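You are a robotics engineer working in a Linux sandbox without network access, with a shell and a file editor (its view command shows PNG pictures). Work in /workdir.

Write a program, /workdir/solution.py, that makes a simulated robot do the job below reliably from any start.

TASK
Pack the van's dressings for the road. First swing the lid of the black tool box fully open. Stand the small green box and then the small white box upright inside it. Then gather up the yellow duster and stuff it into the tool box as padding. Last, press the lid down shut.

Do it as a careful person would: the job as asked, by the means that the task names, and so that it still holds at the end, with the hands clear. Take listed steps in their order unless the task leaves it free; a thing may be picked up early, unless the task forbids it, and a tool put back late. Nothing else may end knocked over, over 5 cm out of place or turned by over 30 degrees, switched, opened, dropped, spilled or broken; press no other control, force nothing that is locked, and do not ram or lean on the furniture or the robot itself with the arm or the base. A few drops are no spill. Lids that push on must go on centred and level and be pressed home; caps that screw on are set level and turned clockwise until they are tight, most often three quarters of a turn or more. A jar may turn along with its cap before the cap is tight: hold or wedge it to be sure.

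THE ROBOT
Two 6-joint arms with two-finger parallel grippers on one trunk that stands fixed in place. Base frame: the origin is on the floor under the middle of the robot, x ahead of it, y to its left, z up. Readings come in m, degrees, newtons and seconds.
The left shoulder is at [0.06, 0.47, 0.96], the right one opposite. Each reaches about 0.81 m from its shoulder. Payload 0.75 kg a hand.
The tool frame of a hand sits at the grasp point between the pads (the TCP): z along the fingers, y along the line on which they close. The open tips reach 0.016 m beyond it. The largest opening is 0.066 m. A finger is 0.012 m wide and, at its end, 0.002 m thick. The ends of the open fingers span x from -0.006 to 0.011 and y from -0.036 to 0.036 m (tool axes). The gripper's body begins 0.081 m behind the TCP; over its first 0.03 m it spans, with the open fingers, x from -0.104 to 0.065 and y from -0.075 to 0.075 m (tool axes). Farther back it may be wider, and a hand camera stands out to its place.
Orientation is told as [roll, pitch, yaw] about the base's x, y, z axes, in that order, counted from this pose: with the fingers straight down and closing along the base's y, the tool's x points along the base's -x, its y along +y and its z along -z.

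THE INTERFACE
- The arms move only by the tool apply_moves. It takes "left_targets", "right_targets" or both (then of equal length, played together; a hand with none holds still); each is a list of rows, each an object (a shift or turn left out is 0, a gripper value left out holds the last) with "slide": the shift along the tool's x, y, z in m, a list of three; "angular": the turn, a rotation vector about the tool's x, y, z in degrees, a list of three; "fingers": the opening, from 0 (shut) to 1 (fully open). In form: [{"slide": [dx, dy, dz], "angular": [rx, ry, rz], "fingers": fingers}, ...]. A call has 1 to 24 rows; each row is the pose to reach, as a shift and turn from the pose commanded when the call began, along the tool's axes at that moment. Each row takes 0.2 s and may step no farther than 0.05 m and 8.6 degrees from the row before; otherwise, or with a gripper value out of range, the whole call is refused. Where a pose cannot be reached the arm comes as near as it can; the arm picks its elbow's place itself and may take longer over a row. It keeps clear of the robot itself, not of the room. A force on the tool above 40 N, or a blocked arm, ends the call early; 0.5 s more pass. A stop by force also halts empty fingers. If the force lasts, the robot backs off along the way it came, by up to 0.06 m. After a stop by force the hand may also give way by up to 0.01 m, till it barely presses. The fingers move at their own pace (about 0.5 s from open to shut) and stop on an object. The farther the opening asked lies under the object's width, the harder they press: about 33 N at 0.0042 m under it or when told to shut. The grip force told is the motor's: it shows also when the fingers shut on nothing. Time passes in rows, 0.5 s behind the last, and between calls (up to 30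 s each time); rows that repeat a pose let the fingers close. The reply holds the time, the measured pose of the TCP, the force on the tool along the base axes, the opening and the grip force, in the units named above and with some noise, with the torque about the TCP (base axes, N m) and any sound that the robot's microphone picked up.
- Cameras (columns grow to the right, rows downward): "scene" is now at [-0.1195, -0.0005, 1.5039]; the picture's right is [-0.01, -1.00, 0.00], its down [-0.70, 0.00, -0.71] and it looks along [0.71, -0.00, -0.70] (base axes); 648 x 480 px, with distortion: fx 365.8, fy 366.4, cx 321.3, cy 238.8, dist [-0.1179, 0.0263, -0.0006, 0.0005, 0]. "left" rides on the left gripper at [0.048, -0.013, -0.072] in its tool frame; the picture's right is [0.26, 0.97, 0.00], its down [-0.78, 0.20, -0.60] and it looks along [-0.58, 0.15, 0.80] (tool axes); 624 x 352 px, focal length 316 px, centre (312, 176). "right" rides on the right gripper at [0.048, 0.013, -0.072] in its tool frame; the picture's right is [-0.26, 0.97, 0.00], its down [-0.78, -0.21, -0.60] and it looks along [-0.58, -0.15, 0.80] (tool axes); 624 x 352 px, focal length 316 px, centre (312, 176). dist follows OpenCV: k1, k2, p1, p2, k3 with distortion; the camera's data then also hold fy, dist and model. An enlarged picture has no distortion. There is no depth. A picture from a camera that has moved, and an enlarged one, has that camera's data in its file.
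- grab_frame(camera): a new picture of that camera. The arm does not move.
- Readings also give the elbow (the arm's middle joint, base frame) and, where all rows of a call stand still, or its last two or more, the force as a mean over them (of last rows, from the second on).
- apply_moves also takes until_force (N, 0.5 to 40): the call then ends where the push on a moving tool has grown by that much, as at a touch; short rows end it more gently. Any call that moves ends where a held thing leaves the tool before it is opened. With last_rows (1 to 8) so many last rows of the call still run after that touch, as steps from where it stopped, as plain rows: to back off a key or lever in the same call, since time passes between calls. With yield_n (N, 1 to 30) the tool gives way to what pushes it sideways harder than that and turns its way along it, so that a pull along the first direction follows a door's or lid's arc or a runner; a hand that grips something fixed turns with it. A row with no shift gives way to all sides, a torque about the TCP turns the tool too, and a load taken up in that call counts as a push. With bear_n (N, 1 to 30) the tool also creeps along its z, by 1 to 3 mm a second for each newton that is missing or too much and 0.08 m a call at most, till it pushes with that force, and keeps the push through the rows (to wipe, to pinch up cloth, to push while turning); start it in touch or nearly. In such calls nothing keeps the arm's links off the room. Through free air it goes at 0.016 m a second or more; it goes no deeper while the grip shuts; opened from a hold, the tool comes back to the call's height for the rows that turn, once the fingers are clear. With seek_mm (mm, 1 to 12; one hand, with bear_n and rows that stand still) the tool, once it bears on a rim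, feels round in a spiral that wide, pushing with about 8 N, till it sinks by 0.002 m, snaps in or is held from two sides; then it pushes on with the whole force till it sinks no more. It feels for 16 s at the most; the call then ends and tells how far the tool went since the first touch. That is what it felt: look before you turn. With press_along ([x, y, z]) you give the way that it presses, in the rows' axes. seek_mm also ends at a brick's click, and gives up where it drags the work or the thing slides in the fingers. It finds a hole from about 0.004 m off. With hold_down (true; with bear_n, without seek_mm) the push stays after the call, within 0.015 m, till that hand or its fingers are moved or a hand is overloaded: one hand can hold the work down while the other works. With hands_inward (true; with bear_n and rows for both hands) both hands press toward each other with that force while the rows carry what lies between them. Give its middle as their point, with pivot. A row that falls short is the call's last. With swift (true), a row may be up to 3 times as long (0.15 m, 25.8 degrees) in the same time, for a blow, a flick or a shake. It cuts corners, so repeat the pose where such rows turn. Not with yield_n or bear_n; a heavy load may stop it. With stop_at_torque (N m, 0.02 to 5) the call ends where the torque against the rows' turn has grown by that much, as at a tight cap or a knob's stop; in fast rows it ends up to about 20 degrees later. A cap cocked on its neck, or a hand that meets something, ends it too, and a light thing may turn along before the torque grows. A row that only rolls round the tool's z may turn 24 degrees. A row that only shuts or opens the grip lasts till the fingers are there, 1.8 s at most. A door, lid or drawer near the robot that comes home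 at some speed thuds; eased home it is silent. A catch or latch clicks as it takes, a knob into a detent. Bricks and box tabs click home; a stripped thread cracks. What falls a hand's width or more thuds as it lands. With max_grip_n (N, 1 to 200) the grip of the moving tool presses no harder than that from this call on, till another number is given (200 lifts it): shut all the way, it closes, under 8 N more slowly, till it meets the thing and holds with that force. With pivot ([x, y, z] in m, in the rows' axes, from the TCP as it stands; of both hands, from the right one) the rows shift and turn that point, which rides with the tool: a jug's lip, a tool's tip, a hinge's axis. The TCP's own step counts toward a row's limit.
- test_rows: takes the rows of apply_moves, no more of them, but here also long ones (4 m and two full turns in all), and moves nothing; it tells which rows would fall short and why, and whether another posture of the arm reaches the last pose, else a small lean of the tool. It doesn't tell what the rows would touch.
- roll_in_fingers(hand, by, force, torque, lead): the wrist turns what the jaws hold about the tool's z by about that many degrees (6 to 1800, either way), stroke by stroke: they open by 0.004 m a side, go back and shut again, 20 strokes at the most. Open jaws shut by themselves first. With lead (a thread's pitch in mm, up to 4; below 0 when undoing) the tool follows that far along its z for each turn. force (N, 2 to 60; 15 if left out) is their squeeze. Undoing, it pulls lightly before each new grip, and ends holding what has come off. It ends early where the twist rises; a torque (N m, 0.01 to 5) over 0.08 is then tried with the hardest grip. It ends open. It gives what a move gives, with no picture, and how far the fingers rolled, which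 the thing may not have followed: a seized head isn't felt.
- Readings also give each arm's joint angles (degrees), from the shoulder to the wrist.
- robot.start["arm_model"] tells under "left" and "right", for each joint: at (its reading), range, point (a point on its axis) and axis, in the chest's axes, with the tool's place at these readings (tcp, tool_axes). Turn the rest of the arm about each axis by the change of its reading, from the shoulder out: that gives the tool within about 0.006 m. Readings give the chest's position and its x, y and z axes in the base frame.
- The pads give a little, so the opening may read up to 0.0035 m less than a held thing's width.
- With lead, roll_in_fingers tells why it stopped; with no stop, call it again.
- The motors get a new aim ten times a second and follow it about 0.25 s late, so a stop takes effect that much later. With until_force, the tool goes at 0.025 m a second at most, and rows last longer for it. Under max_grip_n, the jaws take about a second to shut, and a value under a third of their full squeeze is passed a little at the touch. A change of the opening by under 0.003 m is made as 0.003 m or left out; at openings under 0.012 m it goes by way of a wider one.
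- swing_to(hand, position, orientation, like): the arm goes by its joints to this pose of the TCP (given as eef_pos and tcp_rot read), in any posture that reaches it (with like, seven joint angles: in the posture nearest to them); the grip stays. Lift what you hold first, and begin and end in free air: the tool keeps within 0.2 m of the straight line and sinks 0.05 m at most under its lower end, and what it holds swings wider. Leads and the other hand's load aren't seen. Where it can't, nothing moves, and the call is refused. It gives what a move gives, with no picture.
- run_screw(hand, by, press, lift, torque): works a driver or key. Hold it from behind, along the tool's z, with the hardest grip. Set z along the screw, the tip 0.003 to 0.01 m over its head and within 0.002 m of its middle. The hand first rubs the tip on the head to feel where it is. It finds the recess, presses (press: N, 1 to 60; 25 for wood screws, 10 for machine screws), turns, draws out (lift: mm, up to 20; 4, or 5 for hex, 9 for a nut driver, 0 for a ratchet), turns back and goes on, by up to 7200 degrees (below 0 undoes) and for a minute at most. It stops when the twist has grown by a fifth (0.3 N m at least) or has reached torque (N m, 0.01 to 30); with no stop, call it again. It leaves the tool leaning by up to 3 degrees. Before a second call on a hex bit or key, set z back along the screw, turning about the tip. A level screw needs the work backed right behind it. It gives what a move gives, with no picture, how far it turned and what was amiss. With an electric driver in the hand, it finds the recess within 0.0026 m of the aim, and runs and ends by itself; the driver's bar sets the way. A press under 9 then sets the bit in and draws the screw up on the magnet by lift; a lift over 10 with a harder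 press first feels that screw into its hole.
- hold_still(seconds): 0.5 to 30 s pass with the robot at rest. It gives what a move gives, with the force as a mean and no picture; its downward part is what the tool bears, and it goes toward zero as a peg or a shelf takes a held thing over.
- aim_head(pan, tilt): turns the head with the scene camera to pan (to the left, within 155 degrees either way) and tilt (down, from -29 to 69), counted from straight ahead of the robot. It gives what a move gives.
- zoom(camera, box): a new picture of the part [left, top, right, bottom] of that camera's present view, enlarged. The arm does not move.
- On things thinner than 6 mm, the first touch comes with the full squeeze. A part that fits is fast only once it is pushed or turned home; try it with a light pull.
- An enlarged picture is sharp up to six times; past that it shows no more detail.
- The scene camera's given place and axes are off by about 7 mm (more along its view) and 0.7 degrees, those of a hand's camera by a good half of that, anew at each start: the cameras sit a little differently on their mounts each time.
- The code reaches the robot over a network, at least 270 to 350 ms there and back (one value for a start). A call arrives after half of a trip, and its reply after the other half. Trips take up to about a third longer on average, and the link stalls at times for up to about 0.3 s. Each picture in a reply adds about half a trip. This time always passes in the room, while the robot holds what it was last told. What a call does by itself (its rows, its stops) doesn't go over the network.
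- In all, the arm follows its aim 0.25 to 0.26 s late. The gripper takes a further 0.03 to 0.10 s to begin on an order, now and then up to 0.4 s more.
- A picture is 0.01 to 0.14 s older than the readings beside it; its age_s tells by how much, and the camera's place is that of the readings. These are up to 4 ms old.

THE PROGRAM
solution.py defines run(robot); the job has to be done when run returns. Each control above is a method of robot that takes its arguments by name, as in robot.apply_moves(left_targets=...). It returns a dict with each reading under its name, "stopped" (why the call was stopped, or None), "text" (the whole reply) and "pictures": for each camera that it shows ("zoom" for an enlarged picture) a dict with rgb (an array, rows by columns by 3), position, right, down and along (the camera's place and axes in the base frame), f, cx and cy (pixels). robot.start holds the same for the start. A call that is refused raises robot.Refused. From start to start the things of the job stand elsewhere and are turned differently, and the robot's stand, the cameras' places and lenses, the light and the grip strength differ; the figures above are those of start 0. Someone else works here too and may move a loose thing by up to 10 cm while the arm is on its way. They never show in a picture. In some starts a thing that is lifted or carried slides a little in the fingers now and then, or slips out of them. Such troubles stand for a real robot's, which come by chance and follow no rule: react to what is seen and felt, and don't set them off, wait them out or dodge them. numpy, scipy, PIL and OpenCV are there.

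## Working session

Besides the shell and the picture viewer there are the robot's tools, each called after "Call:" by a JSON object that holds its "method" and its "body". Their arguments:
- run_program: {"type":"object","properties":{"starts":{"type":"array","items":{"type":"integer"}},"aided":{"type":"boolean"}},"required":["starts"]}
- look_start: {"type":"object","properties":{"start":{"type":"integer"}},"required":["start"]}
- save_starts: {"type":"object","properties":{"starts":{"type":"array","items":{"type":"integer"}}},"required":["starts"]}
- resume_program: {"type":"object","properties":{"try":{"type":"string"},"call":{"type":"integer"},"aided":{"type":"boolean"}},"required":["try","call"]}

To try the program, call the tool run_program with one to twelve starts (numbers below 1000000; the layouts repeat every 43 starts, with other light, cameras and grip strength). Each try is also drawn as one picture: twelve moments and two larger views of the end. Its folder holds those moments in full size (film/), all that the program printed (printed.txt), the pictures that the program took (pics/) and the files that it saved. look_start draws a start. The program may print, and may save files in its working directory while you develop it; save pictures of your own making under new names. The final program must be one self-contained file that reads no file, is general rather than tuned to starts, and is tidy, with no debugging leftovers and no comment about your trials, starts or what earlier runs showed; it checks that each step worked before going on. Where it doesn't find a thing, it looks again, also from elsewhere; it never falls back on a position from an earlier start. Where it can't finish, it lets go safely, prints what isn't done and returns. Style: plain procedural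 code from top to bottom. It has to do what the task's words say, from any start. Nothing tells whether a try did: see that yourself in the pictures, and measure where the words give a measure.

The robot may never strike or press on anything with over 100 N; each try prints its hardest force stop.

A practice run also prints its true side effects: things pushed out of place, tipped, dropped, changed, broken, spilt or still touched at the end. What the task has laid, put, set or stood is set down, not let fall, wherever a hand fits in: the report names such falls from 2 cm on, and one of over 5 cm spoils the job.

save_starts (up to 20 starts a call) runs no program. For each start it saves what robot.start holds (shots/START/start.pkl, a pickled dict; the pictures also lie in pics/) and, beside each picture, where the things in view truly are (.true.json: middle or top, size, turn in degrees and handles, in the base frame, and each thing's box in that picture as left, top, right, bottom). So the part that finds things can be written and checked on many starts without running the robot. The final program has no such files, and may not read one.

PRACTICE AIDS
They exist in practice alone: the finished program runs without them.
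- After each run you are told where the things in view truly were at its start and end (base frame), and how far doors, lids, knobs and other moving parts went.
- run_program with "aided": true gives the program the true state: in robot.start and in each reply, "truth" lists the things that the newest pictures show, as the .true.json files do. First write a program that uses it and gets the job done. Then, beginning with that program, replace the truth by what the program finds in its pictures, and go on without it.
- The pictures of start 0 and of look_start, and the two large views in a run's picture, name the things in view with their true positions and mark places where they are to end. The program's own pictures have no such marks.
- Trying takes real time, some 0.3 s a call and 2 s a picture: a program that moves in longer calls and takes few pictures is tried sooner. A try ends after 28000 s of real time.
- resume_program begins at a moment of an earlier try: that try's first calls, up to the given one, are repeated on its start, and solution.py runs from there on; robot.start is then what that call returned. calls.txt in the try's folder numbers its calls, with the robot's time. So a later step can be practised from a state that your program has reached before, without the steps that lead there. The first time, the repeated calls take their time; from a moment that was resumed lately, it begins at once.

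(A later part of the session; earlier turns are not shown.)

```bash
cd /workdir && cat src/d_move.py src/e_plan.py
```

```text
# ---------------------------------------------------------------- moving

def call(job, control, **arguments):
    reply = getattr(job["robot"], control)(**arguments)
    job["clicked"] |= "click" in reply["text"]
    if "t" in reply:
        job["reply"] = reply
    return reply


def reading_signs(side):
    return np.array([1, 1, 1, 1, 1, 1] if side == "right" else [-1, 1, 1, -1, 1, -1])


def joints_now(job, side):
    return rad(np.delete(job["reply"][side + "_joint angles"], 2)) * reading_signs(side)


def pose_now(job, side):
    return tool_pose(side, joints_now(job, side))


def grip_width(job, side):
    return job["reply"][side + "_grip_width"]


def lead(side, q, slack):
    """How far a command has to run ahead of each joint, against friction and the arm's weight."""
    reach = np.linalg.norm((tool_pose(side, q)[0] - SHOULDER[side])[:2])
    return rad(slack * [0.2, 0.4 + reach, 0.55, 0.1, 0.3, 0.1] - [0, 2.5 * reach, 0, 0, 0, 0])


def take_over(job, side):
    """Command the posture that the arm is in, so that later rows count from a known pose."""
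    arm = job[side]
    q = joints_now(job, side)
    arm.update(q=q, slack=np.zeros(6), trim=np.zeros(6), sent=q + lead(side, q, np.zeros(6)))
    position, axes = tool_pose(side, arm["sent"])
    try:
        call(job, "swing_to", hand=side, position=position.tolist(),
             orientation=Rotation.from_matrix(axes @ FINGERS_DOWN).as_euler("xyz", degrees=True).tolist(),
             like=list(job["reply"][side + "_joint angles"]))
    except job["robot"].Refused:
        arm["sent"] = q


def rows_to(job, side, commands):
    origin, axes = tool_pose(side, job[side]["sent"])
    positions, turns = tool_pose(side, commands)
    spins = Rotation.from_matrix(axes.T @ turns).as_rotvec(degrees=True)
    return [{"slide": slide.tolist(), "angular": spin.tolist(), "fingers": job[side]["opening"] / WIDEST}
            for slide, spin in zip((positions - origin) @ axes, spins)]


def send(job, side, commands, **options):
    """Play joint commands as rows. False if the arm was stopped or fell short."""
    arm = job[side]
    rows = []
    for command in commands:
        last = rows[-1] if rows else arm["sent"]
        (p0, a0), (p1, a1) = tool_pose(side, last), tool_pose(side, command)
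        parts = max(np.linalg.norm(p1 - p0) / 0.045, Rotation.from_matrix(a0.T @ a1).magnitude() / rad(7.8), 1)
        rows += list(np.linspace(last, command, int(np.ceil(parts)) + 1)[1:])
    for i in range(0, len(rows), 24):
        batch = np.array(rows[i:i + 24])
        reply = call(job, "apply_moves", **{side + "_targets": rows_to(job, side, batch)}, **options)
        arm["sent"] = batch[-1]
        if reply["stopped"] or "out of reach" in reply["text"]:
            take_over(job, side)
            return False
    return True


def follow(job, side, path, pace=0.03, **options):
    """Move through the postures, about `pace` for each row."""
    arm = job[side]
    path = np.vstack([arm["q"], path])
    along = np.concatenate([[0], np.cumsum(stride(path[1:], path[:-1]))])
    marks = np.linspace(0, along[-1], int(along[-1] / pace) + 2)[1:]
    commands = []
    for q in np.stack([np.interp(marks, along, joint) for joint in path.T], -1):
        arm["slack"] = np.clip(arm["slack"] + (q - arm["q"]) / rad(0.4), -1, 1)
        arm["trim"] = arm["trim"] * np.exp(-stride(q, arm["q"]) / 0.2)
        arm["q"] = q
        commands.append(q + lead(side, q, arm["slack"]) + arm["trim"])
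    return send(job, side, commands + commands[-1:], **options)


def lag(job, side):
    return np.linalg.norm(pose_now(job, side)[0] - tool_pose(side, job[side]["q"])[0])


def settle(job, side, within=0.003):
    """Take out what is left between the wanted and the measured posture."""
    arm = job[side]
    for _ in range(3):
        if lag(job, side) < within:
            return
        miss = arm["q"] - joints_now(job, side)
        way = np.sign(miss) * (np.abs(miss) * LEVER > 0.0012)
        arm["trim"] = arm["trim"] + np.clip(miss, -0.02, 0.02) * (way * arm["slack"] > 0.9)
        arm["slack"] = np.where(way != 0, way, arm["slack"])
        send(job, side, [arm["q"] + lead(side, arm["q"], arm["slack"]) + arm["trim"]] * 2)


def slide_through(job, side, poses, pace=0.025, **options):
    """Carry the tool from pose to pose on straight lines, without a halt."""
    poses = [tool_pose(side, job[side]["q"])] + list(poses)
    path = np.vstack([straight(side, a, b) for a, b in zip(poses, poses[1:])])
    usable = np.all((path > JOINT_LOW - rad(6)) & (path < JOINT_HIGH + rad(4)), -1)
    usable[1:] &= stride(path[1:], path[:-1]) < 0.1
    count = int(np.cumprod(usable).sum())
    return count > 1 and follow(job, side, path[1:count], pace, **options) and count == len(path)


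def pressing(job, side, force):
    """The options that make a move push down with that force."""
    return {"bear_n": force, "press_along": (-UP @ tool_pose(side, job[side]["sent"])[1]).tolist()}


def bear(job, side, force, rows, **options):
    """Creep down till the tool pushes with that force."""
    return send(job, side, [job[side]["sent"]] * rows, **pressing(job, side, force), **options)


def slide_to(job, side, pose, pace=0.025, within=0.012):
    """Slide to a pose, also past a stop that the joints' friction causes. False if the tool is held back."""
    for _ in range(3):
        way = pose[0] - pose_now(job, side)[0]
        through = slide_through(job, side, [pose], pace)
        left = pose[0] - pose_now(job, side)[0]
        if through:
            return np.linalg.norm(left) < (within if left @ way > 0 else 0.02)
        if np.linalg.norm(way) - np.linalg.norm(left) < 0.004:
            break
    return False


def set_fingers(job, side, opening, **options):
    job[side]["opening"] = opening
    return send(job, side, [job[side]["sent"]] * 2, **options)


def travel(job, side, goal, blocks=None, load=None, pace=0.045):
    """Go to a posture by a way that clears everything. False if there is none, or the arm is stopped."""
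    blocks = (blocks or obstacles(job)) + arm_blocks(OTHER[side], job[OTHER[side]]["q"])
    opening = grip_width(job, side)
    path = plan_path(job[side]["q"], goal, lambda q: clearance(side, q, blocks, opening, load), job["random"])
    return path is not None and follow(job, side, np.array(path), pace)


# ---------------------------------------------------------------- choosing poses

HEADINGS = rad(np.arange(-180, 180, 15))
ROLLS = rad([0, 90, 180, 270])
RELEASE = 0.056


def shifted(pose, shift=(0, 0, 0), own=(0, 0, 0)):
    """A pose moved along the base's axes and along its own."""
    return pose[0] + shift + apply(pose[1], own), pose[1]


def reachable(side, stages):
    """Postures for stages of (poses, obstacles, opening), and which candidates the arm can follow."""
    postures = np.array([joints_for(side, *poses) for poses, _, _ in stages])
    return postures, within_limits(postures).all(0) & (np.abs(np.diff(postures, axis=0)) < rad(45)).all((0, 2))


def room_along(side, stages, postures):
    room = np.ones(postures.shape[1])
    for q, (_, blocks, opening) in zip(postures, stages):
        alive = room > -0.02
        room[alive] = np.minimum(room[alive], clearance(side, q[alive], blocks, opening))
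    return room


def worth(room, ample):
    return np.minimum(room, ample) + 2 * np.minimum(room - 0.012, 0)


def strain(postures):
    """What speaks against series of postures: a stretched elbow or wrist, and a twisted forearm, aim less truly."""
    lowest, twist = postures.min(0), np.abs(postures[..., 3]).max(0)
    return (0.0005 * np.abs(postures[0] - HOME)[:, 3:].sum(-1) + 0.006 * np.maximum(twist - rad(40), 0)
            + np.maximum(rad([50, 35, 55]) - lowest[:, [2, 4, 4]], 0) @ [0.02, 0.01, 0.01])


def fits(job, plan):
    """Whether a plan has room enough; after failed tries, a graze is put up with."""
    return plan["room"] >= -min(job["variety"], 0.006)


def choose(job, stages, poses, cost, ample, sides=("left", "right")):
    """The arm and the series of poses with the most room (up to ample) for the least cost."""
    best = {"score": -1.0, "room": -1.0}
    for side in sides:
        postures, usable = reachable(side, stages)
        total = cost + strain(postures) + job["variety"] * job["random"].random(len(usable))
        order = np.flatnonzero(usable)[np.argsort(total[usable])]
        for rows in np.split(order, range(400, len(order), 400)):
            if len(rows) == 0 or ample - total[rows[0]] <= best["score"]:
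                break
            room = room_along(side, stages, postures[:, rows])
            score = worth(room, ample) - total[rows]
            if score.max() > best["score"]:
                k = rows[np.argmax(score)]
                best = {"side": side, "score": score.max(), "room": room[np.argmax(score)], "index": k,
                        "poses": [(p[k], axes[k]) for p, axes in poses]}
    return best


def plan_look(job, point, unlike=()):
    """A pose from which a hand's camera looks steeply down on a point, past the tool box,
    and along another line of sight than those given."""
    distance, heading, tilt, roll = grid([0.18, 0.23, 0.28], HEADINGS, rad(np.arange(0, 76, 15)), ROLLS)
    axes = tool_axes(heading, tilt, roll)
    sight = apply(axes, SIGHT)
    pose = (point - distance[:, None] * sight - apply(axes, EYE), axes)
    ray = point - np.linspace(0.03, 0.18, 8)[:, None] * sight[:, None]
    gap = distance_to(tub_blocks(job["box"]) + lid_blocks(job["box"], job["lid"]), ray, 0)
    cost = 0.02 * np.abs(np.arccos(-sight[:, 2]) - rad(20)) + 0.5 * np.maximum(0.04 - gap, 0) + 0.05 * distance
    cost += sum(0.05 * np.maximum(0.5 - np.linalg.norm(sight - other, axis=-1), 0) for other in unlike)
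    return choose(job, [(pose, obstacles(job), WIDEST)], [pose], cost, 0.03)


def against_lid(box, angle, spots, axes, opens, gap=0.0):
    """Tool poses in which the shut fingers lie against the lid, from inside or from outside."""
    origin, frame = lid_pose(box, angle)
    balls = finger_balls(0.0)
    tcp = spots - TIP * (frame.T @ axes)[..., 2]
    x, y, z = np.moveaxis(tcp[:, None] + balls[:, :3] @ np.swapaxes(frame.T @ axes, -1, -2), -1, 0)
    radius = balls[:, 3]
    inset = np.minimum(BOX_HALF[0] - np.abs(x), LID_REACH - y)
    if opens:
        face = np.where((inset > radius + 0.008) & (gap == 0), LID_DEPTH - 0.005, -gap)
        shift = np.where(inset > -radius / 2, face - radius - z, np.inf).min(-1)
    else:
        shift = np.where(inset > -radius / 2, LID_DEPTH + gap + radius - z, -np.inf).max(-1)
    return origin + apply(frame, tcp + shift[:, None] * UP), axes


def plan_lid_push(job, angles, holder=None):
    """Shut fingers, well inside the lid's sweep, that push it through these angles, clear of an arm that holds it."""
    opens = angles[-1] > angles[0]
    x, y, gap, heading, tilt, roll = grid([-0.165, -0.12, 0.12, 0.165], [0.09, 0.12, 0.15, 0.18], [0.016, 0.032],
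                                          HEADINGS, rad(np.arange(0, 121, 15)), rad(np.arange(0, 360, 45)))
    spots, axes = np.stack([x, y, 0 * x], -1), tool_axes(heading, tilt, roll)
    poses = [against_lid(job["box"], angles[0], spots, axes, opens, gap[:, None])]
    stages = [(poses[0], obstacles(job) + (arm_blocks(holder, job[holder]["q"]) if holder else []), 0.0)]
    for angle in angles:
        poses.append(against_lid(job["box"], angle, spots, axes, opens))
        stages += [(poses[-1], obstacles({**job, "lid": angle}), None), (poses[-1], obstacles(job, ["lid"]), 0.0)]
    hinge, frame = lid_pose(job["box"], np.mean(angles))
    radius = np.linalg.norm(np.cross(shifted(poses[0], own=(0, 0, TIP))[0] - hinge, frame[:, 0]), axis=-1)
    cost = 0.004 * (1 - np.abs(axes[..., 2] @ frame[:, 2])) + 0.05 * (0.18 - y) + 3 * np.maximum(radius - 0.188, 0)
    return choose(job, stages, poses, cost, 0.03, [OTHER[holder]] if holder else SHOULDER)


def plan_lid_pinch(job, side):
    """A pinch on the lid's side wall that turns it almost to its balance, for the other hand to get behind it."""
    y, skew, tilt, along, roll = grid([0.15, 0.165], rad([-20, -10, 0, 10, 20]), rad(np.arange(50, 91, 10)),
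                                      [0, 0.5, 1], [0, np.pi])
    end = np.sign((SHOULDER[side] - SHOULDER[OTHER[side]]) @ lid_pose(job["box"], 0)[1][:, 0])
    spots = np.stack([end * (BOX_HALF[0] - 0.002) + 0 * y, y, 0.008 + 0 * y], -1)
    angles = np.linspace(job["lid"], LID_HELD, 3)
    poses = [(lid_point(job["box"], angle, spots),
              tool_axes(job["box"][2] + np.pi / 2 + skew, tilt + along * (job["lid"] - angle), roll))
             for angle in angles]
    poses = [shifted(poses[0], own=(0, 0, -0.07))] + poses + [shifted(poses[-1], -0.005 * UP, (0, 0, -0.06))]
    stages = [(poses[0], obstacles(job), RELEASE), (poses[-1], obstacles({**job, "lid": LID_HELD}), RELEASE)]
    for angle, pose in zip(angles, poses[1:]):
        stages += [(pose, obstacles({**job, "lid": angle}), None),
                   (pose, obstacles(job, ["lid"]) + lid_blocks(job["box"], angle, hollow=True), 0.004)]
    plan = choose(job, stages, poses, 0.02 * np.abs(skew) + 0.15 * (0.165 - y) + 0.01 * (1 - along), 0.018, [side])
    if "poses" in plan:
        holding = {**job, "lid": LID_HELD, side: {"q": joints_for(side, *plan["poses"][-2])}}
        push = plan_lid_push(holding, [LID_HELD, LID_FALLS], side)
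        plan.update(score=plan["score"] + push["score"], room=min(plan["room"], push["room"]))
    return plan


def plan_lid_press(job):
    """Shut fingertips, as upright as may be, on the front of the lowered lid."""
    x, heading, tilt, roll = grid(np.linspace(-0.15, 0.15, 7), HEADINGS, rad(np.arange(0, 61, 7.5)), ROLLS)
    touch = shifted((lid_point(job["box"], job["lid"], np.stack([x, 0.172 + 0 * x, LID_DEPTH + 0 * x], -1)),
                     tool_axes(heading, tilt, roll)), own=(0, 0, -TIP))
    poses = [shifted(touch, 0.035 * UP), touch]
    stages = [(poses[0], obstacles(job), 0.0), (shifted(touch, -0.02 * UP), obstacles(job), None)]
    return choose(job, stages, poses, 0.015 * tilt + 0.02 * np.abs(x), ample=0.015)


def plan_box_shift(job, distance):
    """Shut fingertips at the wall that faces the robot, which slide the box that far along x."""
    heading, tilt, roll = grid(HEADINGS, rad(np.arange(0, 76, 7.5)), ROLLS)
    way, towards = np.sign(distance), -box_pose(job["box"])[1][0, :2]
    reach = np.min((BOX_HALF - 0.004 + 0.008 * way) / np.maximum(np.abs(towards), 1e-6))
    tips = np.tile(box_point(job["box"], [*(towards * reach), BOX_HEIGHT - 0.025]), (len(tilt), 1))
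    touch = shifted((tips, tool_axes(heading, tilt, roll)), own=(0, 0, -TIP))
    poses = [shifted(touch, shift) for shift in ((-0.035 * way, 0, 0.05), (-0.035 * way, 0, 0), (distance, 0, 0))]
    moved = {**job, "box": job["box"] + (distance, 0, 0)}
    stages = [(poses[0], obstacles(job), 0.0), (poses[1], obstacles(job), 0.0), (poses[2], obstacles(moved), None),
              (shifted(poses[2], (-0.015 * way, 0, 0)), obstacles(moved), 0.0)]
    return choose(job, stages, poses, 0.01 * np.abs(touch[1][:, 0, 2]) + 0.003 * tilt, ample=0.012)


def carton_grips(size, lie):
    """Ways to hold a carton from above, as poses from its middle, and what each costs.
    Its lie is the turn by which it is tipped from upright."""
    tilt, roll, along, depth = grid(rad(np.arange(-60, 61, 15)), [0, np.pi], [-0.017, 0, 0.017], [0.005, 0.016])
    points = np.stack([along, 0 * along, np.abs(lie[2]) @ size / 2 - depth], -1)
    cost = 0.15 * np.abs(along) + 0.4 * (0.016 - depth) + 0.003 * tilt ** 2
    return points @ lie, lie.T @ tool_axes(0 * tilt, tilt, roll), cost


def grip_poses(centres, frames, points, axes):
    return centres + apply(frames, points), frames @ axes


def finger_gaps(size, points, axes):
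    """How closely each of the wide open fingers passes a carton on its way in to these grips."""
    balls = finger_balls(WIDEST)
    passing = np.vstack([balls - (0, 0, back, 0) for back in np.arange(0, 0.05, 0.01)])
    centres = points[:, None] + passing[:, :3] @ np.swapaxes(axes, -1, -2)
    return [distance_to([(np.zeros(3), UPRIGHT, size / 2)], centres[:, k::2], passing[k::2, 3]) for k in (0, 1)]


def rate_picks(job, side, name, lie):
    """For each grip with which the carton can be picked up: the best score, and how to go about it.
    In a tight place the hand comes in at a slant, and the carton squares up as the fingers close."""
    carton = job["cartons"][name]
    points, axes, grip_cost = carton_grips(carton["size"], lie)
    grip, lean, twist = grid(np.arange(len(points)), rad([0, -8, 8, -16, 16]), rad([0, -10, 10, -20, 20]))
    slanted = turn(2, twist) @ turn(0, lean) @ axes[grip]
    first, second = finger_gaps(carton["size"], points[grip], slanted)
    aims = points[grip] + slanted[..., 1] * (first - second)[:, None] / 2
    pose = grip_poses(carton["centre"], carton["axes"], aims, slanted)
    openings = np.array([WIDEST, RELEASE])
    rooms, costs = np.full((2, len(grip), 2), -1.0)
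    for k, opening in enumerate(openings):
        stages = [(p, obstacles(job, [name]), opening)
                  for p in (shifted(pose, own=LOOK), pose, shifted(pose, 0.04 * UP))]
        postures, usable = reachable(side, stages)
        rooms[usable, k] = room_along(side, stages, postures[:, usable])
        costs[:, k] = 700 * (0.01 - (first + second + opening - WIDEST) / 2) ** 2 + 0.5 * strain(postures)
    eye_height = shifted(pose, own=EYE + LOOK)[0][:, 2] - carton["centre"][2]
    cost = grip_cost[grip] + 0.01 * np.abs(lean) + 0.006 * np.abs(twist) + 0.15 * np.maximum(0.085 - eye_height, 0)
    score = (worth(rooms, 0.02) - cost[:, None] - costs).reshape(len(points), -1)
    best = np.argmax(score, 1) + np.arange(len(points)) * score.shape[1]
    picks = [{"side": side, "score": score.flat[k], "room": rooms.flat[k], "opening": openings[k % 2], "lie": lie,
              "aim": (aims[k // 2], slanted[k // 2]), "point": points[grip[k // 2]], "held": axes[grip[k // 2]]}
             for k in best]
    return [pick for pick in picks if fits(job, pick)]


def pick_pose(carton, pick):
    return grip_poses(carton["centre"], carton["axes"], *pick["aim"])


def plan_peek(job, name, pick):
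    """A pose shortly before a pick from which the hand's camera has the whole carton in its picture."""
    carton = job["cartons"][name]
    position, axes = pick_pose(carton, pick)
    x, z = grid(np.linspace(0, 0.06, 7), [LOOK[2], LOOK[2] - 0.015])
    offsets = np.stack([x, 0 * x, z], -1)
    pose = shifted((position, np.tile(axes, (len(x), 1, 1))), own=offsets)
    rays = (carton_points(carton) - position) @ axes - EYE - offsets[:, None]
    cut_off = np.maximum(rad(20) - np.arctan2(-rays[..., 0], rays[..., 2]).min(-1), 0)
    cost = 0.05 * cut_off + 0.1 * np.hypot(x, z)
    return choose(job, [(pose, obstacles(job), pick["opening"])], [pose], cost, 0.012, [pick["side"]])


def box_spots(job, name):
    """Places for a carton on the box's floor, towards the chosen end: centres, frames and costs."""
    x, y, yaw = grid(np.linspace(-0.063, 0.147, 11), np.linspace(-0.051, 0.051, 7), HEADINGS)
    centres = box_point(job["box"], np.stack([job["end"] * x, y, 0 * x + BOX_FLOOR + CARTONS[name][2] / 2], -1))
    frames = turn(2, job["box"][2] + yaw)
    balls = carton_balls(CARTONS[name])
    raised = (centres + 0.03 * UP)[:, None] + balls[:, :3] @ np.swapaxes(frames, -1, -2)
    gap = distance_to(obstacles(job, [name]), raised, balls[:, 3])
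    others = [carton_block(carton) for other, carton in job["cartons"].items() if other != name]
    gap = np.minimum(gap, distance_to(others, raised, balls[:, 3]) - 0.01)
    cost = 0.07 * (0.147 - x) + 0.6 * np.maximum(0.02 - gap, 0)
    return centres[gap > 0.008], frames[gap > 0.008], cost[gap > 0.008]


def deck_spots(name, side, grip, lie):
    """Places on the robot's own deck from which this arm can take a carton with this grip."""
    y, yaw = grid([-0.1, 0.0, 0.1], HEADINGS)
    centres = np.stack([0.07 + 0 * y, y, 0 * y + DECK_Z + np.abs(lie[2]) @ CARTONS[name] / 2], -1)
    frames = turn(2, yaw) @ lie
    pose = grip_poses(centres, frames, grip["point"], grip["held"])
    stages = [(shifted(pose, own=LOOK), [], WIDEST), (pose, [], WIDEST), (shifted(pose, 0.04 * UP), [], WIDEST)]
    postures, usable = reachable(side, stages)
    cost = 0.03 * ~usable + 0.002 * np.abs(postures[1] - HOME)[:, 3:].sum(-1)
    return centres, frames, cost - cost.min()


def plan_placing(job, side, name, spots, picks):
    """The best of these picks together with a spot to set the carton on."""
    centres, frames, cost = spots
    pick, spot = grid(np.arange(len(picks)), np.arange(len(centres)))
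    points, axes, scores = (np.array([p[key] for p in picks])[pick] for key in ("point", "held", "score"))
    pose = grip_poses(centres[spot], frames[spot], points, axes)
    poses = [shifted(pose, h * UP) for h in (0.1, 0.05, 0)]
    plan = choose(job, [(p, obstacles(job, [name]), RELEASE) for p in poses], poses, cost[spot] - scores, 0.02, [side])
    if "index" in plan:
        k = spot[plan["index"]]
        plan.update(pick=picks[pick[plan["index"]]],
                    carton={"centre": centres[k], "axes": frames[k], "size": CARTONS[name]})
    return plan


def plan_stopover(job, name, picks, final, cost):
    """A move to the deck, from where the final placing can follow with a new grip."""
    spots = deck_spots(name, final["side"], final["pick"], picks[0]["lie"])
    plan = plan_placing(job, picks[0]["side"], name, spots, picks)
    return {**plan, "ends": final["carton"], "score": plan["score"] + final["score"] - cost}


def plan_transfer(job, name):
    """How to get a carton into the box: straight, or by way of the deck.
    One that has tipped over and cannot be righted where it is goes to the deck as it lies."""
    carton, spots = job["cartons"][name], box_spots(job, name)
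    free = [{"score": -cost, "point": point, "held": axes}
            for point, axes, cost in zip(*carton_grips(carton["size"], UPRIGHT))]
    final = max((plan_placing(job, side, name, spots, free) for side in SHOULDER), key=lambda plan: plan["score"])
    if "pick" not in final:
        return final
    plans, lie = [], turn(1, -np.arcsin(np.round(carton["axes"][2, 0])))
    for side in SHOULDER:
        if picks := rate_picks(job, side, name, UPRIGHT):
            plan = plan_placing(job, side, name, spots, picks)
            plans.append({**plan, "ends": plan.get("carton")})
            if carton["centre"][2] > TABLE_Z or not upright(carton):
                plans.append(plan_stopover(job, name, picks, final, 0.028))
        if not upright(carton) and (picks := rate_picks(job, side, name, lie)):
            plans.append(plan_stopover(job, name, picks, final, 0.07))
    return max(plans, key=lambda plan: plan["score"], default={"score": -1.0, "room": -1.0})


def plan_duster_lift(job, side, point):
    """An upright pinch near a point of the duster, and a lift till the cloth hangs free."""
    dx, dy, yaw, tilt = grid([-0.02, 0, 0.02], [-0.02, 0, 0.02, 0.04], HEADINGS, rad([0, 15, 30, 45]))
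    waist = np.arctan2(*(point - SHOULDER[side])[1::-1])
    tips = point + np.stack([dx, dy, 0 * dx], -1)
    poses = [(tips + (TIP + h) * UP, tool_axes(waist + 0 * yaw, t * tilt, yaw))
             for h, t in ((0.06, 0), (0, 0), (0.1, 0.2), (0.18, 0.6), (0.26, 1))]
    stages = [(pose, obstacles(job), opening) for pose, opening in zip(poses, (WIDEST, None, 0.0, 0.0, 0.0))]
    cost = 0.2 * np.hypot(dx, dy) + 0.004 * np.abs(np.sin(yaw)) + 0.002 * tilt
    return choose(job, stages, poses, cost, 0.02, [side])


def plan_rim_lift(job, side, point):
    """A pinch astride the wall over which the duster hangs near a point, and a lift till the cloth hangs free."""
    near = in_box_frame(job["box"], point)[:2]
    across = np.argmax(np.abs(near) - BOX_HALF)
    spot = np.clip(near, 0.045 - BOX_HALF, BOX_HALF - 0.045)
    spot[across] = np.sign(near[across]) * (BOX_HALF[across] - 0.002)
    tilt, lean, twist, roll, more = grid(rad(np.arange(-60, 61, 15)), rad(np.arange(-30, 31, 10)), rad([-20, 0, 20]),
                                         [0, np.pi], rad([0, 20, 40, 60]))
    axes = turn(2, job["box"][2] + (1 - across) * np.pi / 2 + twist) @ turn(0, lean) @ tool_axes(0 * tilt, tilt, roll)
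    pinch = np.tile(box_point(job["box"], [*spot, BOX_HEIGHT]), (len(tilt), 1))
    waist = np.arctan2(*(point - SHOULDER[side])[1::-1])
    poses = [shifted((pinch, axes), own=(0, 0, -0.07)), (pinch, axes), (pinch + 0.04 * UP, axes)]
    poses += [(pinch + h * UP, turn(2, waist) @ turn(1, -t * more) @ turn(2, -waist) @ axes)
              for h, t in ((0.12, 0.4), (0.22, 1))]
    stages = [(pose, obstacles(job), opening) for pose, opening in zip(poses, (WIDEST, WIDEST, 0.0, 0.0, 0.0))]
    cost = 0.02 * np.abs(lean) + 0.015 * np.abs(twist) + 0.004 * np.abs(tilt) + 0.002 * more
    return choose(job, stages, poses, cost, 0.015, [side])


def plan_duster_drop(job, side):
    """A way straight down into the free part of the box, deep enough to draw the cloth in."""
    x, low, heading, more, last, roll = grid(np.linspace(-0.125, 0.125, 11), [0.05, 0.08, 0.11, 0.14], HEADINGS,
                                             rad([0, 20, 40, 60]), rad(np.arange(0, 76, 15)), ROLLS)
    foot = box_point(job["box"], np.stack([x, 0 * x, 0 * x], -1))
    poses = [(foot + (low + t * (0.35 - low))[:, None] * UP, tool_axes(heading, last + t * t * more, roll))
             for t in (1, 0.75, 0.5, 0.25, 0)]
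    stages = [(pose, obstacles(job), 0.0) for pose in poses[:3]] + [(pose, obstacles(job), 0.03) for pose in poses[3:]]
    crowding = sum(np.maximum(0.11 - np.linalg.norm((foot - c["centre"])[:, :2], axis=-1), 0)
                   for c in job["cartons"].values())
    cost = 0.15 * crowding + 0.3 * np.maximum(np.abs(x) - 0.075, 0) + 0.15 * low + 0.002 * more
    return choose(job, stages, poses, cost, 0.02, [side])


def choose_end(job):
    """The end of the open box at which the cartons best stand, with the duster beside them."""
    scores = {}
    for end in (-1, 1):
        world = {**job, "end": end, "cartons": dict(job["cartons"])}
        scores[end] = 0
        for name in job["cartons"]:
            plan = plan_transfer(world, name)
            scores[end] += plan["score"]
            world["cartons"][name] = plan.get("ends") or world["cartons"][name]
        scores[end] += 0.5 * max(plan_duster_drop(world, "left")["score"], -0.02)
    return max(scores, key=scores.get)
```

```bash
cd /workdir && cat src/f_see.py
```

```text
# ---------------------------------------------------------------- measuring in pictures

EDGE_FACES = np.array([(a * np.eye(3)[i - 2], b * np.eye(3)[i - 1])
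                       for i in range(3) for a in (-1, 1) for b in (-1, 1)])
EDGE_WAYS = np.repeat(np.eye(3), 4, 0)
MOVED = 0.12


def view_of(picture, mount=np.zeros(6)):
    """A picture with its camera's pose, set right by a shift and a turn along the camera's own axes."""
    axes = np.stack([picture[key] for key in ("right", "down", "along")], -1)
    return {**picture, "position": picture["position"] + axes @ mount[:3],
            "axes": axes @ Rotation.from_rotvec(mount[3:]).as_matrix()}


def project(view, points):
    x, y, z = np.moveaxis((np.float32(points) - np.float32(view["position"])) @ np.float32(view["axes"]), -1, 0)
    x, y = x / np.maximum(z, 0.01), y / np.maximum(z, 0.01)
    if "dist" in view:
        k1, k2, p1, p2 = map(float, view["dist"][:4])
        r = x * x + y * y
        bulge = 1 + r * (k1 + r * k2) + 2 * (p1 * y + p2 * x)
        x, y = x * bulge + p2 * r, y * bulge + p1 * r
    return float(view["cx"]) + float(view["f"]) * x, float(view["cy"]) + float(view.get("fy", view["f"])) * y


def sample(view, image, points):
    """The image's values at points of the room; not a number where they lie outside it."""
    u, v = (np.float32(c).reshape(len(points), -1) for c in project(view, points))
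    values = cv2.remap(np.asarray(image, np.float32), u, v, cv2.INTER_LINEAR, borderValue=(np.nan,) * 4)
    return values.reshape(points.shape[:-1] + image.shape[2:])


def points_behind(view, mask, count):
    """Points of the room on the lines of sight of at most that many of the marked pixels."""
    pixels = np.argwhere(mask)[::mask.sum() // count + 1, ::-1]
    slopes = (pixels - (view["cx"], view["cy"])) / view["f"]
    return view["position"] + view["axes"][:, 2] + slopes @ view["axes"][:, :2].T


def pixels_per_metre(view, point):
    return view["f"] / max((point - view["position"]) @ view["axes"][:, 2], 0.08)


def blur(image, pixels):
    return cv2.GaussianBlur(np.float32(image), (0, 0), max(pixels, 0.5))


def wipe(image, pixels):
    """The image without its dark specks and lines of up to that radius."""
    return cv2.morphologyEx(image, cv2.MORPH_CLOSE,
                            cv2.getStructuringElement(cv2.MORPH_ELLIPSE, (2 * max(round(pixels), 1) + 1,) * 2))


def balanced(view):
    """The logarithms of red, green and blue, counted from the picture's white."""
    levels = np.log(blur(view["rgb"], 0.5) + 10)
    whiteness = levels.min(-1) - np.ptp(levels, axis=-1)
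    return levels - np.median(levels[whiteness >= np.percentile(whiteness, 88)], 0)


def unlike_black(view):
    """An image that is 0 on black things and 1 on light, blue or green ones."""
    levels = balanced(view)
    colour = np.maximum(blur(levels[..., 1:].max(-1) - levels[..., 0], 1) - 0.08, 0)
    return wipe(np.clip((levels.max(-1) + 4 * colour + 1.05) / 0.7, 0, 1), 2)


def pale_yellow(view):
    red, green, blue = np.moveaxis(blur(balanced(view), 1), -1, 0)
    return (np.abs(red - green - 0.05) < 0.11) & (np.abs(green - blue - 0.6) < 0.3) & (green > -1.5)


def edge_points(view, cuboids, reach, radius=0.0, count=12):
    """For rows of cuboids with rounded edges: points just inside and just outside each edge,
    each edge's apparent length, and how many of its two faces are turned to the camera."""
    centres, frames, half = cuboids
    first, second = EDGE_FACES[:, 0], EDGE_FACES[:, 1]
    radius = np.reshape(radius, (-1, 1))
    middles, ways = (first + second) * (half - radius), EDGE_WAYS * half
    eye = (view["position"] - centres)[:, None] @ frames - middles
    a, b = (eye * first).sum(-1, keepdims=True), (eye * second).sum(-1, keepdims=True)
    outward = np.sign(a) * (a * second - b * first) / np.hypot(a, b)
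    to_room = np.swapaxes(frames, -1, -2)
    runs = np.float32(np.linspace(-0.85, 0.85, count)[:, None] * (ways @ to_room)[:, :, None])
    inner, outer = (runs + np.float32(centres[:, None] + (middles + (radius + s) * outward) @ to_room)[:, :, None]
                    for s in (-reach, reach))
    lengths = 2 * ways.sum(-1) * np.hypot(a, b)[..., 0] / np.linalg.norm(eye, axis=-1)
    return inner, outer, lengths, (a[..., 0] > 0) * 1 + (b[..., 0] > 0)


def first_hit(view, cuboids, points):
    """What part of the way to each point a ray from the camera goes before it meets the cuboid."""
    centres, frames, half = (np.float32(part) for part in cuboids)
    eye = (np.float32(view["position"]) - centres)[..., None, :] @ frames
    rays = (np.float32(points) - np.float32(view["position"])).reshape(len(points), -1, 3) @ frames + 1e-9
    middle, span = -eye / rays, half / np.abs(rays)
    enter, leave = (functools.reduce(pick, np.moveaxis(middle + s * span, -1, 0))
                    for pick, s in ((np.maximum, -1), (np.minimum, 1)))
    return np.where((enter < leave) & (leave > 0), enter, np.inf).reshape(points.shape[:-1])


def outline_score(view, image, cuboids, reach, radius=0.0, count=12, beside=None):
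    """The length of outline along which the image rises outwards, less a part of the rest."""
    inner, outer, lengths, faces = edge_points(view, cuboids, reach, radius, count)
    support = np.nan_to_num(sample(view, image, outer) - sample(view, image, inner) - 0.2)
    if beside is not None:
        support *= np.isinf(first_hit(view, (*beside[:2], beside[2] + 0.006), outer))
    return (support.mean(-1) * lengths * (faces == 1)).sum(-1)


def peaks(trials, scores, apart, count):
    """The best trials that differ from each other."""
    found = []
    for _ in range(count):
        found.append(trials[np.argmax(scores)])
        scores = np.where(np.all(np.abs(trials - found[-1]) < apart, -1), -np.inf, scores)
    return found


def refine(score, guess, spread, rounds):
    """Climb to a score's peak by drawing trials round the best ones so far."""
    rng = np.random.default_rng(0)
    shape = np.diag(spread) ** 2
    for _ in range(rounds):
        trials = rng.multivariate_normal(guess, shape, 160)
        best = trials[np.argsort(-score(trials))[:16]]
        shape = 0.3 * shape + 0.7 * (best - guess).T @ (best - guess) / len(best)
        guess = best.mean(0)
    return guess, score(guess[None])[0]


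def mount_score(view, image, reach, mounts):
    """How well the deck's outline fits a picture if the camera is off by each of these shifts and turns."""
    undo = view["axes"] @ Rotation.from_rotvec(-mounts[:, 3:]).as_matrix() @ view["axes"].T
    centres = view["position"] + apply(undo, DECK_MIDDLE - view["position"] - mounts[:, :3] @ view["axes"].T)
    return (outline_score(view, image, (centres, undo, DECK_HALF), reach, count=60)
            - 0.002 * ((mounts / MOUNT_ERROR) ** 2).sum(-1))


def camera_mount(view):
    """How the scene camera is off its given pose, from the robot's own deck."""
    mount, levels = np.zeros(6), balanced(view)
    for reach, spread in ((0.012, 1), (0.003, 0.5)):
        image = blur(levels.max(-1) - levels.min(-1) / 2, 0.6 * reach * pixels_per_metre(view, DECK_MIDDLE))
        mount = refine(functools.partial(mount_score, view, image, reach), mount, spread * MOUNT_ERROR, 25)[0]
    return mount


def table_back(view):
    """The x of the table's far edge, where its light top ends."""
    x, y = np.meshgrid(np.arange(0.15, 1.0, 0.001), np.arange(-0.45, -0.1, 0.01), indexing="ij")
    levels = sample(view, balanced(view)[..., 1], np.stack([x, y, 0 * x + TABLE_Z], -1))
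    light = np.nan_to_num(np.clip((levels + 1.3) / 0.8, 0, 1))
    top = ndimage.uniform_filter1d(light, 301, 0, mode="constant", origin=150)
    fall = np.maximum(light[:-8] - light[8:], 0) * top[:-8] ** 8
    return x[np.argmax(blur(fall, 2).sum(1)), 0]


def box_cuboids(trials):
    """Tub and lid of tool boxes given as rows of (x, y, yaw, lid angle)."""
    feet = np.column_stack([trials[:, :2], np.full(len(trials), TABLE_Z)])
    frames = turn(2, trials[:, 2])
    lids = frames @ turn(0, -trials[:, 3])
    tub, lid = (np.array([*(BOX_HALF + 0.0015), height / 2]) for height in (BOX_HEIGHT, LID_DEPTH + 0.003))
    return ((feet + UP * tub[2], frames, tub),
            (feet + apply(frames, HINGE) + apply(lids, [0, -HINGE[1], lid[2]]), lids, lid))


def box_score(view, image, reach, trials):
    tub, lid = box_cuboids(trials)
    rise = EDGE_FACES[:, :, 2].sum(-1)
    return (outline_score(view, image, tub, reach, 0.014 * (rise <= 0), beside=lid)
            + outline_score(view, image, lid, reach, 0.012 * (rise >= 0), beside=tub)
            - np.abs(trials[:, 3] - np.clip(trials[:, 3], 0, LID_OPEN + 0.05)))


def fit_box(view, trials):
    """The tool box that best fits a picture's dark outline, from rough trials, and its score."""
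    scale = pixels_per_metre(view, np.array([*trials[:, :2].mean(0), TABLE_Z + BOX_HEIGHT]))
    rough, fair, fine = (functools.partial(box_score, view, blur(unlike_black(view), 0.6 * reach * scale), reach)
                         for reach in (0.022, 0.008, 0.003))
    scores = np.concatenate([rough(part) for part in np.array_split(trials, len(trials) // 2000 + 1)])
    spread = np.array([0.015, 0.015, 0.08, 0.1])
    found = [refine(fair, guess, spread, 7) for guess in peaks(trials, scores, 5 * spread, 5)]
    return refine(fine, max(found, key=lambda fit: fit[1])[0], 0.25 * spread, 12)


def carton_images(view, name, scale):
    """The picture with its print wiped off and the named carton's marks as a fourth colour,
    and how much the surroundings of each place look like that carton."""
    levels = balanced(view)
    plain = wipe(levels, 0.002 * scale)
    red, green, blue = np.moveaxis(levels, -1, 0)
    paint = np.clip((np.minimum(green - red, 2 * (green - blue)) - 0.15) / 0.2, 0, 1) * (green > -2.1)
    paper = (plain[..., 1] > -1.1) & (np.ptp(plain, axis=-1) < 0.25)
    ink = np.clip((plain[..., 1] - green - 0.05) / 0.2, 0, 1) * paper
    near_paint, near_ink = np.minimum(3 * blur(paint, 0.008 * scale), 1), np.minimum(9 * blur(ink, 0.005 * scale), 1)
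    if name == "green":
        near_ink *= np.minimum(3 * blur(near_paint, 0.01 * scale), 1)
        return np.dstack([plain, paint]), np.maximum(near_paint, near_ink)
    return np.dstack([plain, ink]), near_ink * blur(paper, 0.002 * scale) - near_paint


def carton_cuboids(size, trials):
    """Cartons given as rows of (x, y, z, yaw, lean about x, lean about y)."""
    return trials[:, :3], turn(0, trials[:, 4]) @ turn(1, trials[:, 5]) @ turn(2, trials[:, 3]), size / 2


def carton_likeness(view, likeness, size, trials):
    centres, frames, half = carton_cuboids(size, trials)
    inside = 0.7 * half * np.array(list(itertools.product((-1, 0, 1), repeat=3)))
    return np.nan_to_num(sample(view, likeness, centres[:, None] + inside @ np.swapaxes(frames, -1, -2))).mean(-1)


def carton_edges(view, plain, cuboids, reach):
    """How sharply a picture changes across cartons' edges; parts behind dark things count a little."""
    inner, outer, lengths, faces = edge_points(view, cuboids, reach)
    within, inner, outer, beyond = (sample(view, plain, inner + t * (outer - inner)).reshape(-1, 12, 3, 4, 4).mean(-2)
                                    for t in (-1, 0, 1, 2))
    rise = outer - inner
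    shading = np.nan_to_num(np.minimum((beyond - outer) * np.sign(rise), (inner - within) * np.sign(rise)))
    step = np.tanh(np.maximum(np.abs(rise) - 1.5 * np.maximum(shading, 0), 0)[..., :3].mean(-1) / 0.1)
    step -= outer[..., 3] * (faces == 1)[..., None]
    hidden = ~(inner[..., 1] > -1.7) | np.isnan(step)
    weights = lengths * (faces > 0)
    return (np.where(hidden, 0.3, step).mean(-1) * weights).sum(-1) / weights.sum(-1)


def carton_score(view, plain, likeness, marks, size, reach, trials):
    """How well cartons match a picture by their edges and faces, with none of their marks left beside them."""
    centres, frames, half = carton_cuboids(size, trials)
    marks = np.broadcast_to(marks, (len(trials), *marks.shape))
    on, near = (np.isfinite(first_hit(view, (centres, frames, half + more), marks)).sum(-1) for more in (reach, 0.025))
    afloat = trials[:, 2] - size[2] / 2 - ground(trials[:, 0])
    doubt = (afloat / 0.1) ** 2 + (trials[:, 4:] ** 2).sum(-1) + 0.4 * (near - on) / (near + 3)
    return (carton_edges(view, plain, (centres, frames, half), reach)
            + carton_likeness(view, likeness, size, trials)) / 2 - doubt


def surprise(known, trials):
    """What speaks against cartons that are not where one was last known to be."""
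    if known is None:
        return np.full(len(trials), MOVED)
    moved, turned = np.linalg.norm((trials - known)[:, :2], axis=-1), np.sin(trials[:, 3] - known[3])
    return np.minimum(0.035 * ((moved / 0.02) ** 2 + (turned / 0.2) ** 2), MOVED)


def fit_carton(view, name, size, last, point, span, loose):
    """The carton of that size which best fits a picture within a span of a point, its score, and the surprise.
    A loose fit lets it lean and float, as it seems to do for a hand's camera."""
    scale = pixels_per_metre(view, point)
    plain, likeness = carton_images(view, name, scale)
    marks = points_behind(view, (plain[..., 3] > 0.3) & (likeness > 0.6), 150)
    rough, fine = (functools.partial(carton_score, view, blur(plain, 0.5 * reach * scale), likeness, marks, size, reach)
                   for reach in (0.004, 0.0016))
    x, y = grid(*(middle + np.linspace(-span, span, 2 * round(span / 0.01) + 1) for middle in point[:2]))
    places = np.column_stack([x, y, ground(x) + size[2] / 2, 0 * x, 0 * x, 0 * x])
    x, y, yaw = grid(np.linspace(-0.018, 0.018, 7), np.linspace(-0.018, 0.018, 7), rad(np.arange(0, 180, 15)))
    likely = peaks(places, carton_likeness(view, likeness, size, places), 0.03, 4) + [places[len(places) // 2]]
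    trials = np.vstack([place + np.column_stack([x, y, 0 * x, yaw, 0 * x, 0 * x]) for place in likely])
    scores = rough(trials)
    guesses = peaks(trials, scores, [0.008, 0.008, 0.02, 0.3, 1, 1], 5)
    known = None
    if last:
        (x, y, _), across = last["centre"], last["axes"][:, 1]
        known = np.array([x, y, ground(x) + size[2] / 2, np.arctan2(-across[0], across[1]), 0, 0])
        guesses += [known, trials[np.argmax(scores - surprise(known, trials))]]
    spread = np.array([0.004, 0.004, 0.006 * loose, 0.1, 0.04 * loose, 0.04 * loose])
    fit = max((refine(lambda rows: fine(rows) - surprise(known, rows), guess, spread, 10) for guess in guesses),
              key=lambda fit: fit[1])[0]
    top = fit[:3] + carton_cuboids(size, fit[None])[1][0, :, 2] * size[2] / 2
    yaw = fit[3] + np.pi * (last is not None and np.cos(fit[3] - known[3]) < 0)
    carton = {"centre": top - UP * size[2] / 2, "axes": turn(2, yaw), "size": size}
    return carton, fine(fit[None])[0], surprise(known, fit[None])[0]


def read_print(view, name, carton):
    """On an upright carton the lines of print run level, and lengthwise on its top; the heaviest are uppermost.
    For a carton fitted as upright: what share of its print runs the other way, and at which end it is heavier."""
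    centre, axes, half = carton_block(carton)
    scale = pixels_per_metre(view, centre)
    plain = blur(carton_images(view, name, scale)[0], 0.0015 * scale)
    eye = (view["position"] - centre) @ axes
    spots = np.stack(grid(*[np.linspace(-0.8, 0.8, 16)] * 2), -1)
    bands, weight = np.full(2, 1e-6), 0.0
    for i, facing in enumerate(np.maximum(np.abs(eye) / half - 1, 0)):
        face = np.insert(spots, i, np.sign(eye[i]), axis=1)
        _, light, _, marks = sample(view, plain, centre + (face * half) @ axes.T).T
        seen = (light > -1.7) | (marks > 0.5)
        marks = facing * np.where(seen, marks - marks[seen].sum() / max(seen.sum(), 1), 0)
        bands += [marks.reshape(16, 16).mean(axis).std() for axis in (1, 0)]
        weight += marks @ face[:, 0]
    return bands[0] / bands.sum(), np.sign(weight)


# ---------------------------------------------------------------- looking

def look(job, camera):
    picture = call(job, "grab_frame", camera=camera)["pictures"][camera]
    return view_of(picture, job["mount"] * (camera == "scene"))


def zoom_on(job, point, span):
    """An enlarged scene picture round a point, which spans about that length from top to bottom."""
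    whole = np.array(job["view"]["rgb"].shape[1::-1])
    half = whole / 2 * min(span * pixels_per_metre(job["view"], point) / whole[1], 1)
    middle = np.clip(project(job["view"], point), half, whole - half)
    reply = call(job, "zoom", camera="scene", box=[round(v) for v in (*(middle - half), *(middle + half))])
    return view_of(reply["pictures"]["zoom"], job["mount"])


def find_box(job):
    """Search the whole table for the tool box, turning the head if it is not in sight."""
    for pan, tilt in ((0, 50), (0, 42), (20, 50), (-20, 50)):
        call(job, "aim_head", pan=pan, tilt=tilt)
        view = job["view"] = look(job, "scene")
        job["back"] = table_back(view)
        trials = np.stack(grid(job["back"] - np.arange(0.06, 0.34, 0.03), np.arange(-0.45, 0.6, 0.03), HEADINGS,
                               [0, LID_POISED, LID_OPEN]), -1)
        dark = sample(view, blur(unlike_black(view), 12), box_cuboids(trials)[0][0]) < 0.7
        fit, score = fit_box(view, trials[dark]) if dark.any() else (None, 0)
        if score > 0.15:
            job["box"], job["lid"] = fit[:3], fit[3]
            return
    raise Failed("the tool box is not in sight")


def see_box(job):
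    """Measure the tool box and its lid anew. What stands in the box has moved along with it."""
    before = job["box"]
    near = np.linspace(-0.12, 0.12, 9)
    trials = np.stack(grid(before[0] + near, before[1] + near, before[2] + rad([-30, -15, 0, 15, 30]),
                           rad(np.arange(0, 106, 15))), -1)
    fit, score = fit_box(zoom_on(job, box_point(job["box"], 0.15 * UP), 0.68), trials)
    if score > 0.1:
        job["box"], job["lid"] = fit[:3], min(fit[3], LID_OPEN)
    else:
        find_box(job)
    for carton in job["cartons"].values():
        if in_box(before, carton["centre"]):
            carton["centre"] = box_point(job["box"], in_box_frame(before, carton["centre"]))
            carton["axes"] = turn(2, job["box"][2] - before[2]) @ carton["axes"]


def hidden_by_box(job, view, points, margin=0.0):
    """Which points the camera cannot see for the tool box, and for what may hang over its rim within a margin."""
    (*tub, half), lid = box_cuboids(np.array([[*job["box"], job["lid"]]]))
    return np.minimum(first_hit(view, (*tub, half + margin), points), first_hit(view, lid, points)) < 1


def wide_places(job):
    """Points round which a few enlarged scene pictures cover the table and the deck."""
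    return ([np.array([job["back"] - TABLE_DEPTH / 2, y, TABLE_Z + 0.04]) for y in (-0.3, 0.1, 0.5)]
            + [DECK_MIDDLE + (0.1, y, 0.04) for y in (-0.18, 0.18)])


def close_places(job):
    """Points all over the table for a hand's camera, first those that the tool box hides most."""
    x, y = grid(job["back"] - np.array([0.09, 0.27]), np.arange(-0.5, 0.7, 0.16))
    points = np.stack([x, y, 0 * x + TABLE_Z + 0.04], -1)
    around = points[:, None] + np.stack(grid(*[np.linspace(-0.08, 0.08, 5)] * 2, [0]), -1)
    outside = ~in_box(job["box"], around)
    hidden = hidden_by_box(job, job["view"], around.reshape(1, -1, 3)).reshape(outside.shape)
    return list(points[np.argsort(-(hidden * (0.2 + outside)).sum(-1), kind="stable")])


def measure_carton(job, name, view, point, by_hand):
    """Note where a picture shows the carton, upright or on a narrow side. False if that is not plain to see.
    A hand's camera is aimed less truly than the head's, so its answer is blended with the last one."""
    last, size = job["cartons"].get(name), CARTONS[name]
    carton, score, doubt = fit_carton(view, name, size, last, point, 0.15 if by_hand else 0.24, by_hand)
    if read_print(view, name, carton)[0] > 0.42:
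        tipped = fit_carton(view, name, size[::-1], last, carton["centre"], 0.05, by_hand)
        share, way = read_print(view, name, tipped[0])
        if share > (0.5 if last and not upright(last) else 0.67):
            carton, score, doubt = tipped
            carton.update(axes=carton["axes"] @ turn(1, way * np.pi / 2), size=size)
    if score - doubt < 0.55 or not by_hand and hidden_by_box(job, view, carton_points(carton)[None]).mean() > 0.5:
        return False
    if fit_carton(view, name, size[[0, 2, 1]], None, carton["centre"], 0.05, by_hand)[1] > score + 0.03:
        return False
    if by_hand and last and (miss := np.linalg.norm(last["centre"] - carton["centre"])) < 0.025:
        carton["centre"] += (last["centre"] - carton["centre"]) * 0.006 / max(miss, 0.012)
    job["cartons"][name] = carton
    return True


def spot_carton(job, name, point):
    return measure_carton(job, name, zoom_on(job, point, 0.36), point, by_hand=False)


def spot_duster(job, view):
    """The middle of what a picture shows of the duster on the table or the deck, or None."""
    x, y = np.meshgrid(np.arange(0, job["back"], 0.005), np.arange(-0.6, 0.9, 0.005), indexing="ij")
    points = np.stack([x, y, ground(x)], -1)
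    borne = (x > job["back"] - TABLE_DEPTH) | (x < DECK_MIDDLE[0] + DECK_HALF[0])
    cloth = (sample(view, pale_yellow(view), points) > 0.5) & borne & ~hidden_by_box(job, view, points, 0.035)
    labels, count = ndimage.label(ndimage.binary_opening(cloth, iterations=2))
    patch = max((points[labels == k + 1] for k in range(count)), key=len, default=[])
    if len(patch) < 100:
        return None
    return patch[np.argmin(np.linalg.norm(patch - patch.mean(0), axis=-1))]


def cloth_at_box(job, view):
    """Where a picture shows the duster, in the plane of the tool box's rim: low inside, and on or over the rim."""
    x, y = np.meshgrid(*(np.arange(-half - 0.05, half + 0.05, 0.004) for half in BOX_HALF), indexing="ij")
    points = box_point(job["box"], np.stack([x, y, 0 * x + BOX_HEIGHT], -1))
    rays = points - view["position"]
    inside = in_box(job["box"], points, 0.008) & in_box(job["box"], points - 0.03 * rays / rays[..., 2:], 0.008)
    cloth = ndimage.binary_opening(sample(view, pale_yellow(view), points) > 0.5)
    cloth = ndimage.binary_propagation(ndimage.binary_erosion(cloth, iterations=3), mask=cloth)
    return points[cloth & inside], points[cloth & ~inside]


def survey(job):
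    call(job, "aim_head", pan=0, tilt=68)
    job["mount"] = camera_mount(look(job, "scene"))
    find_box(job)
    see_box(job)
    for name in CARTONS:
        spot_carton(job, name, wide_places(job)[0])
```

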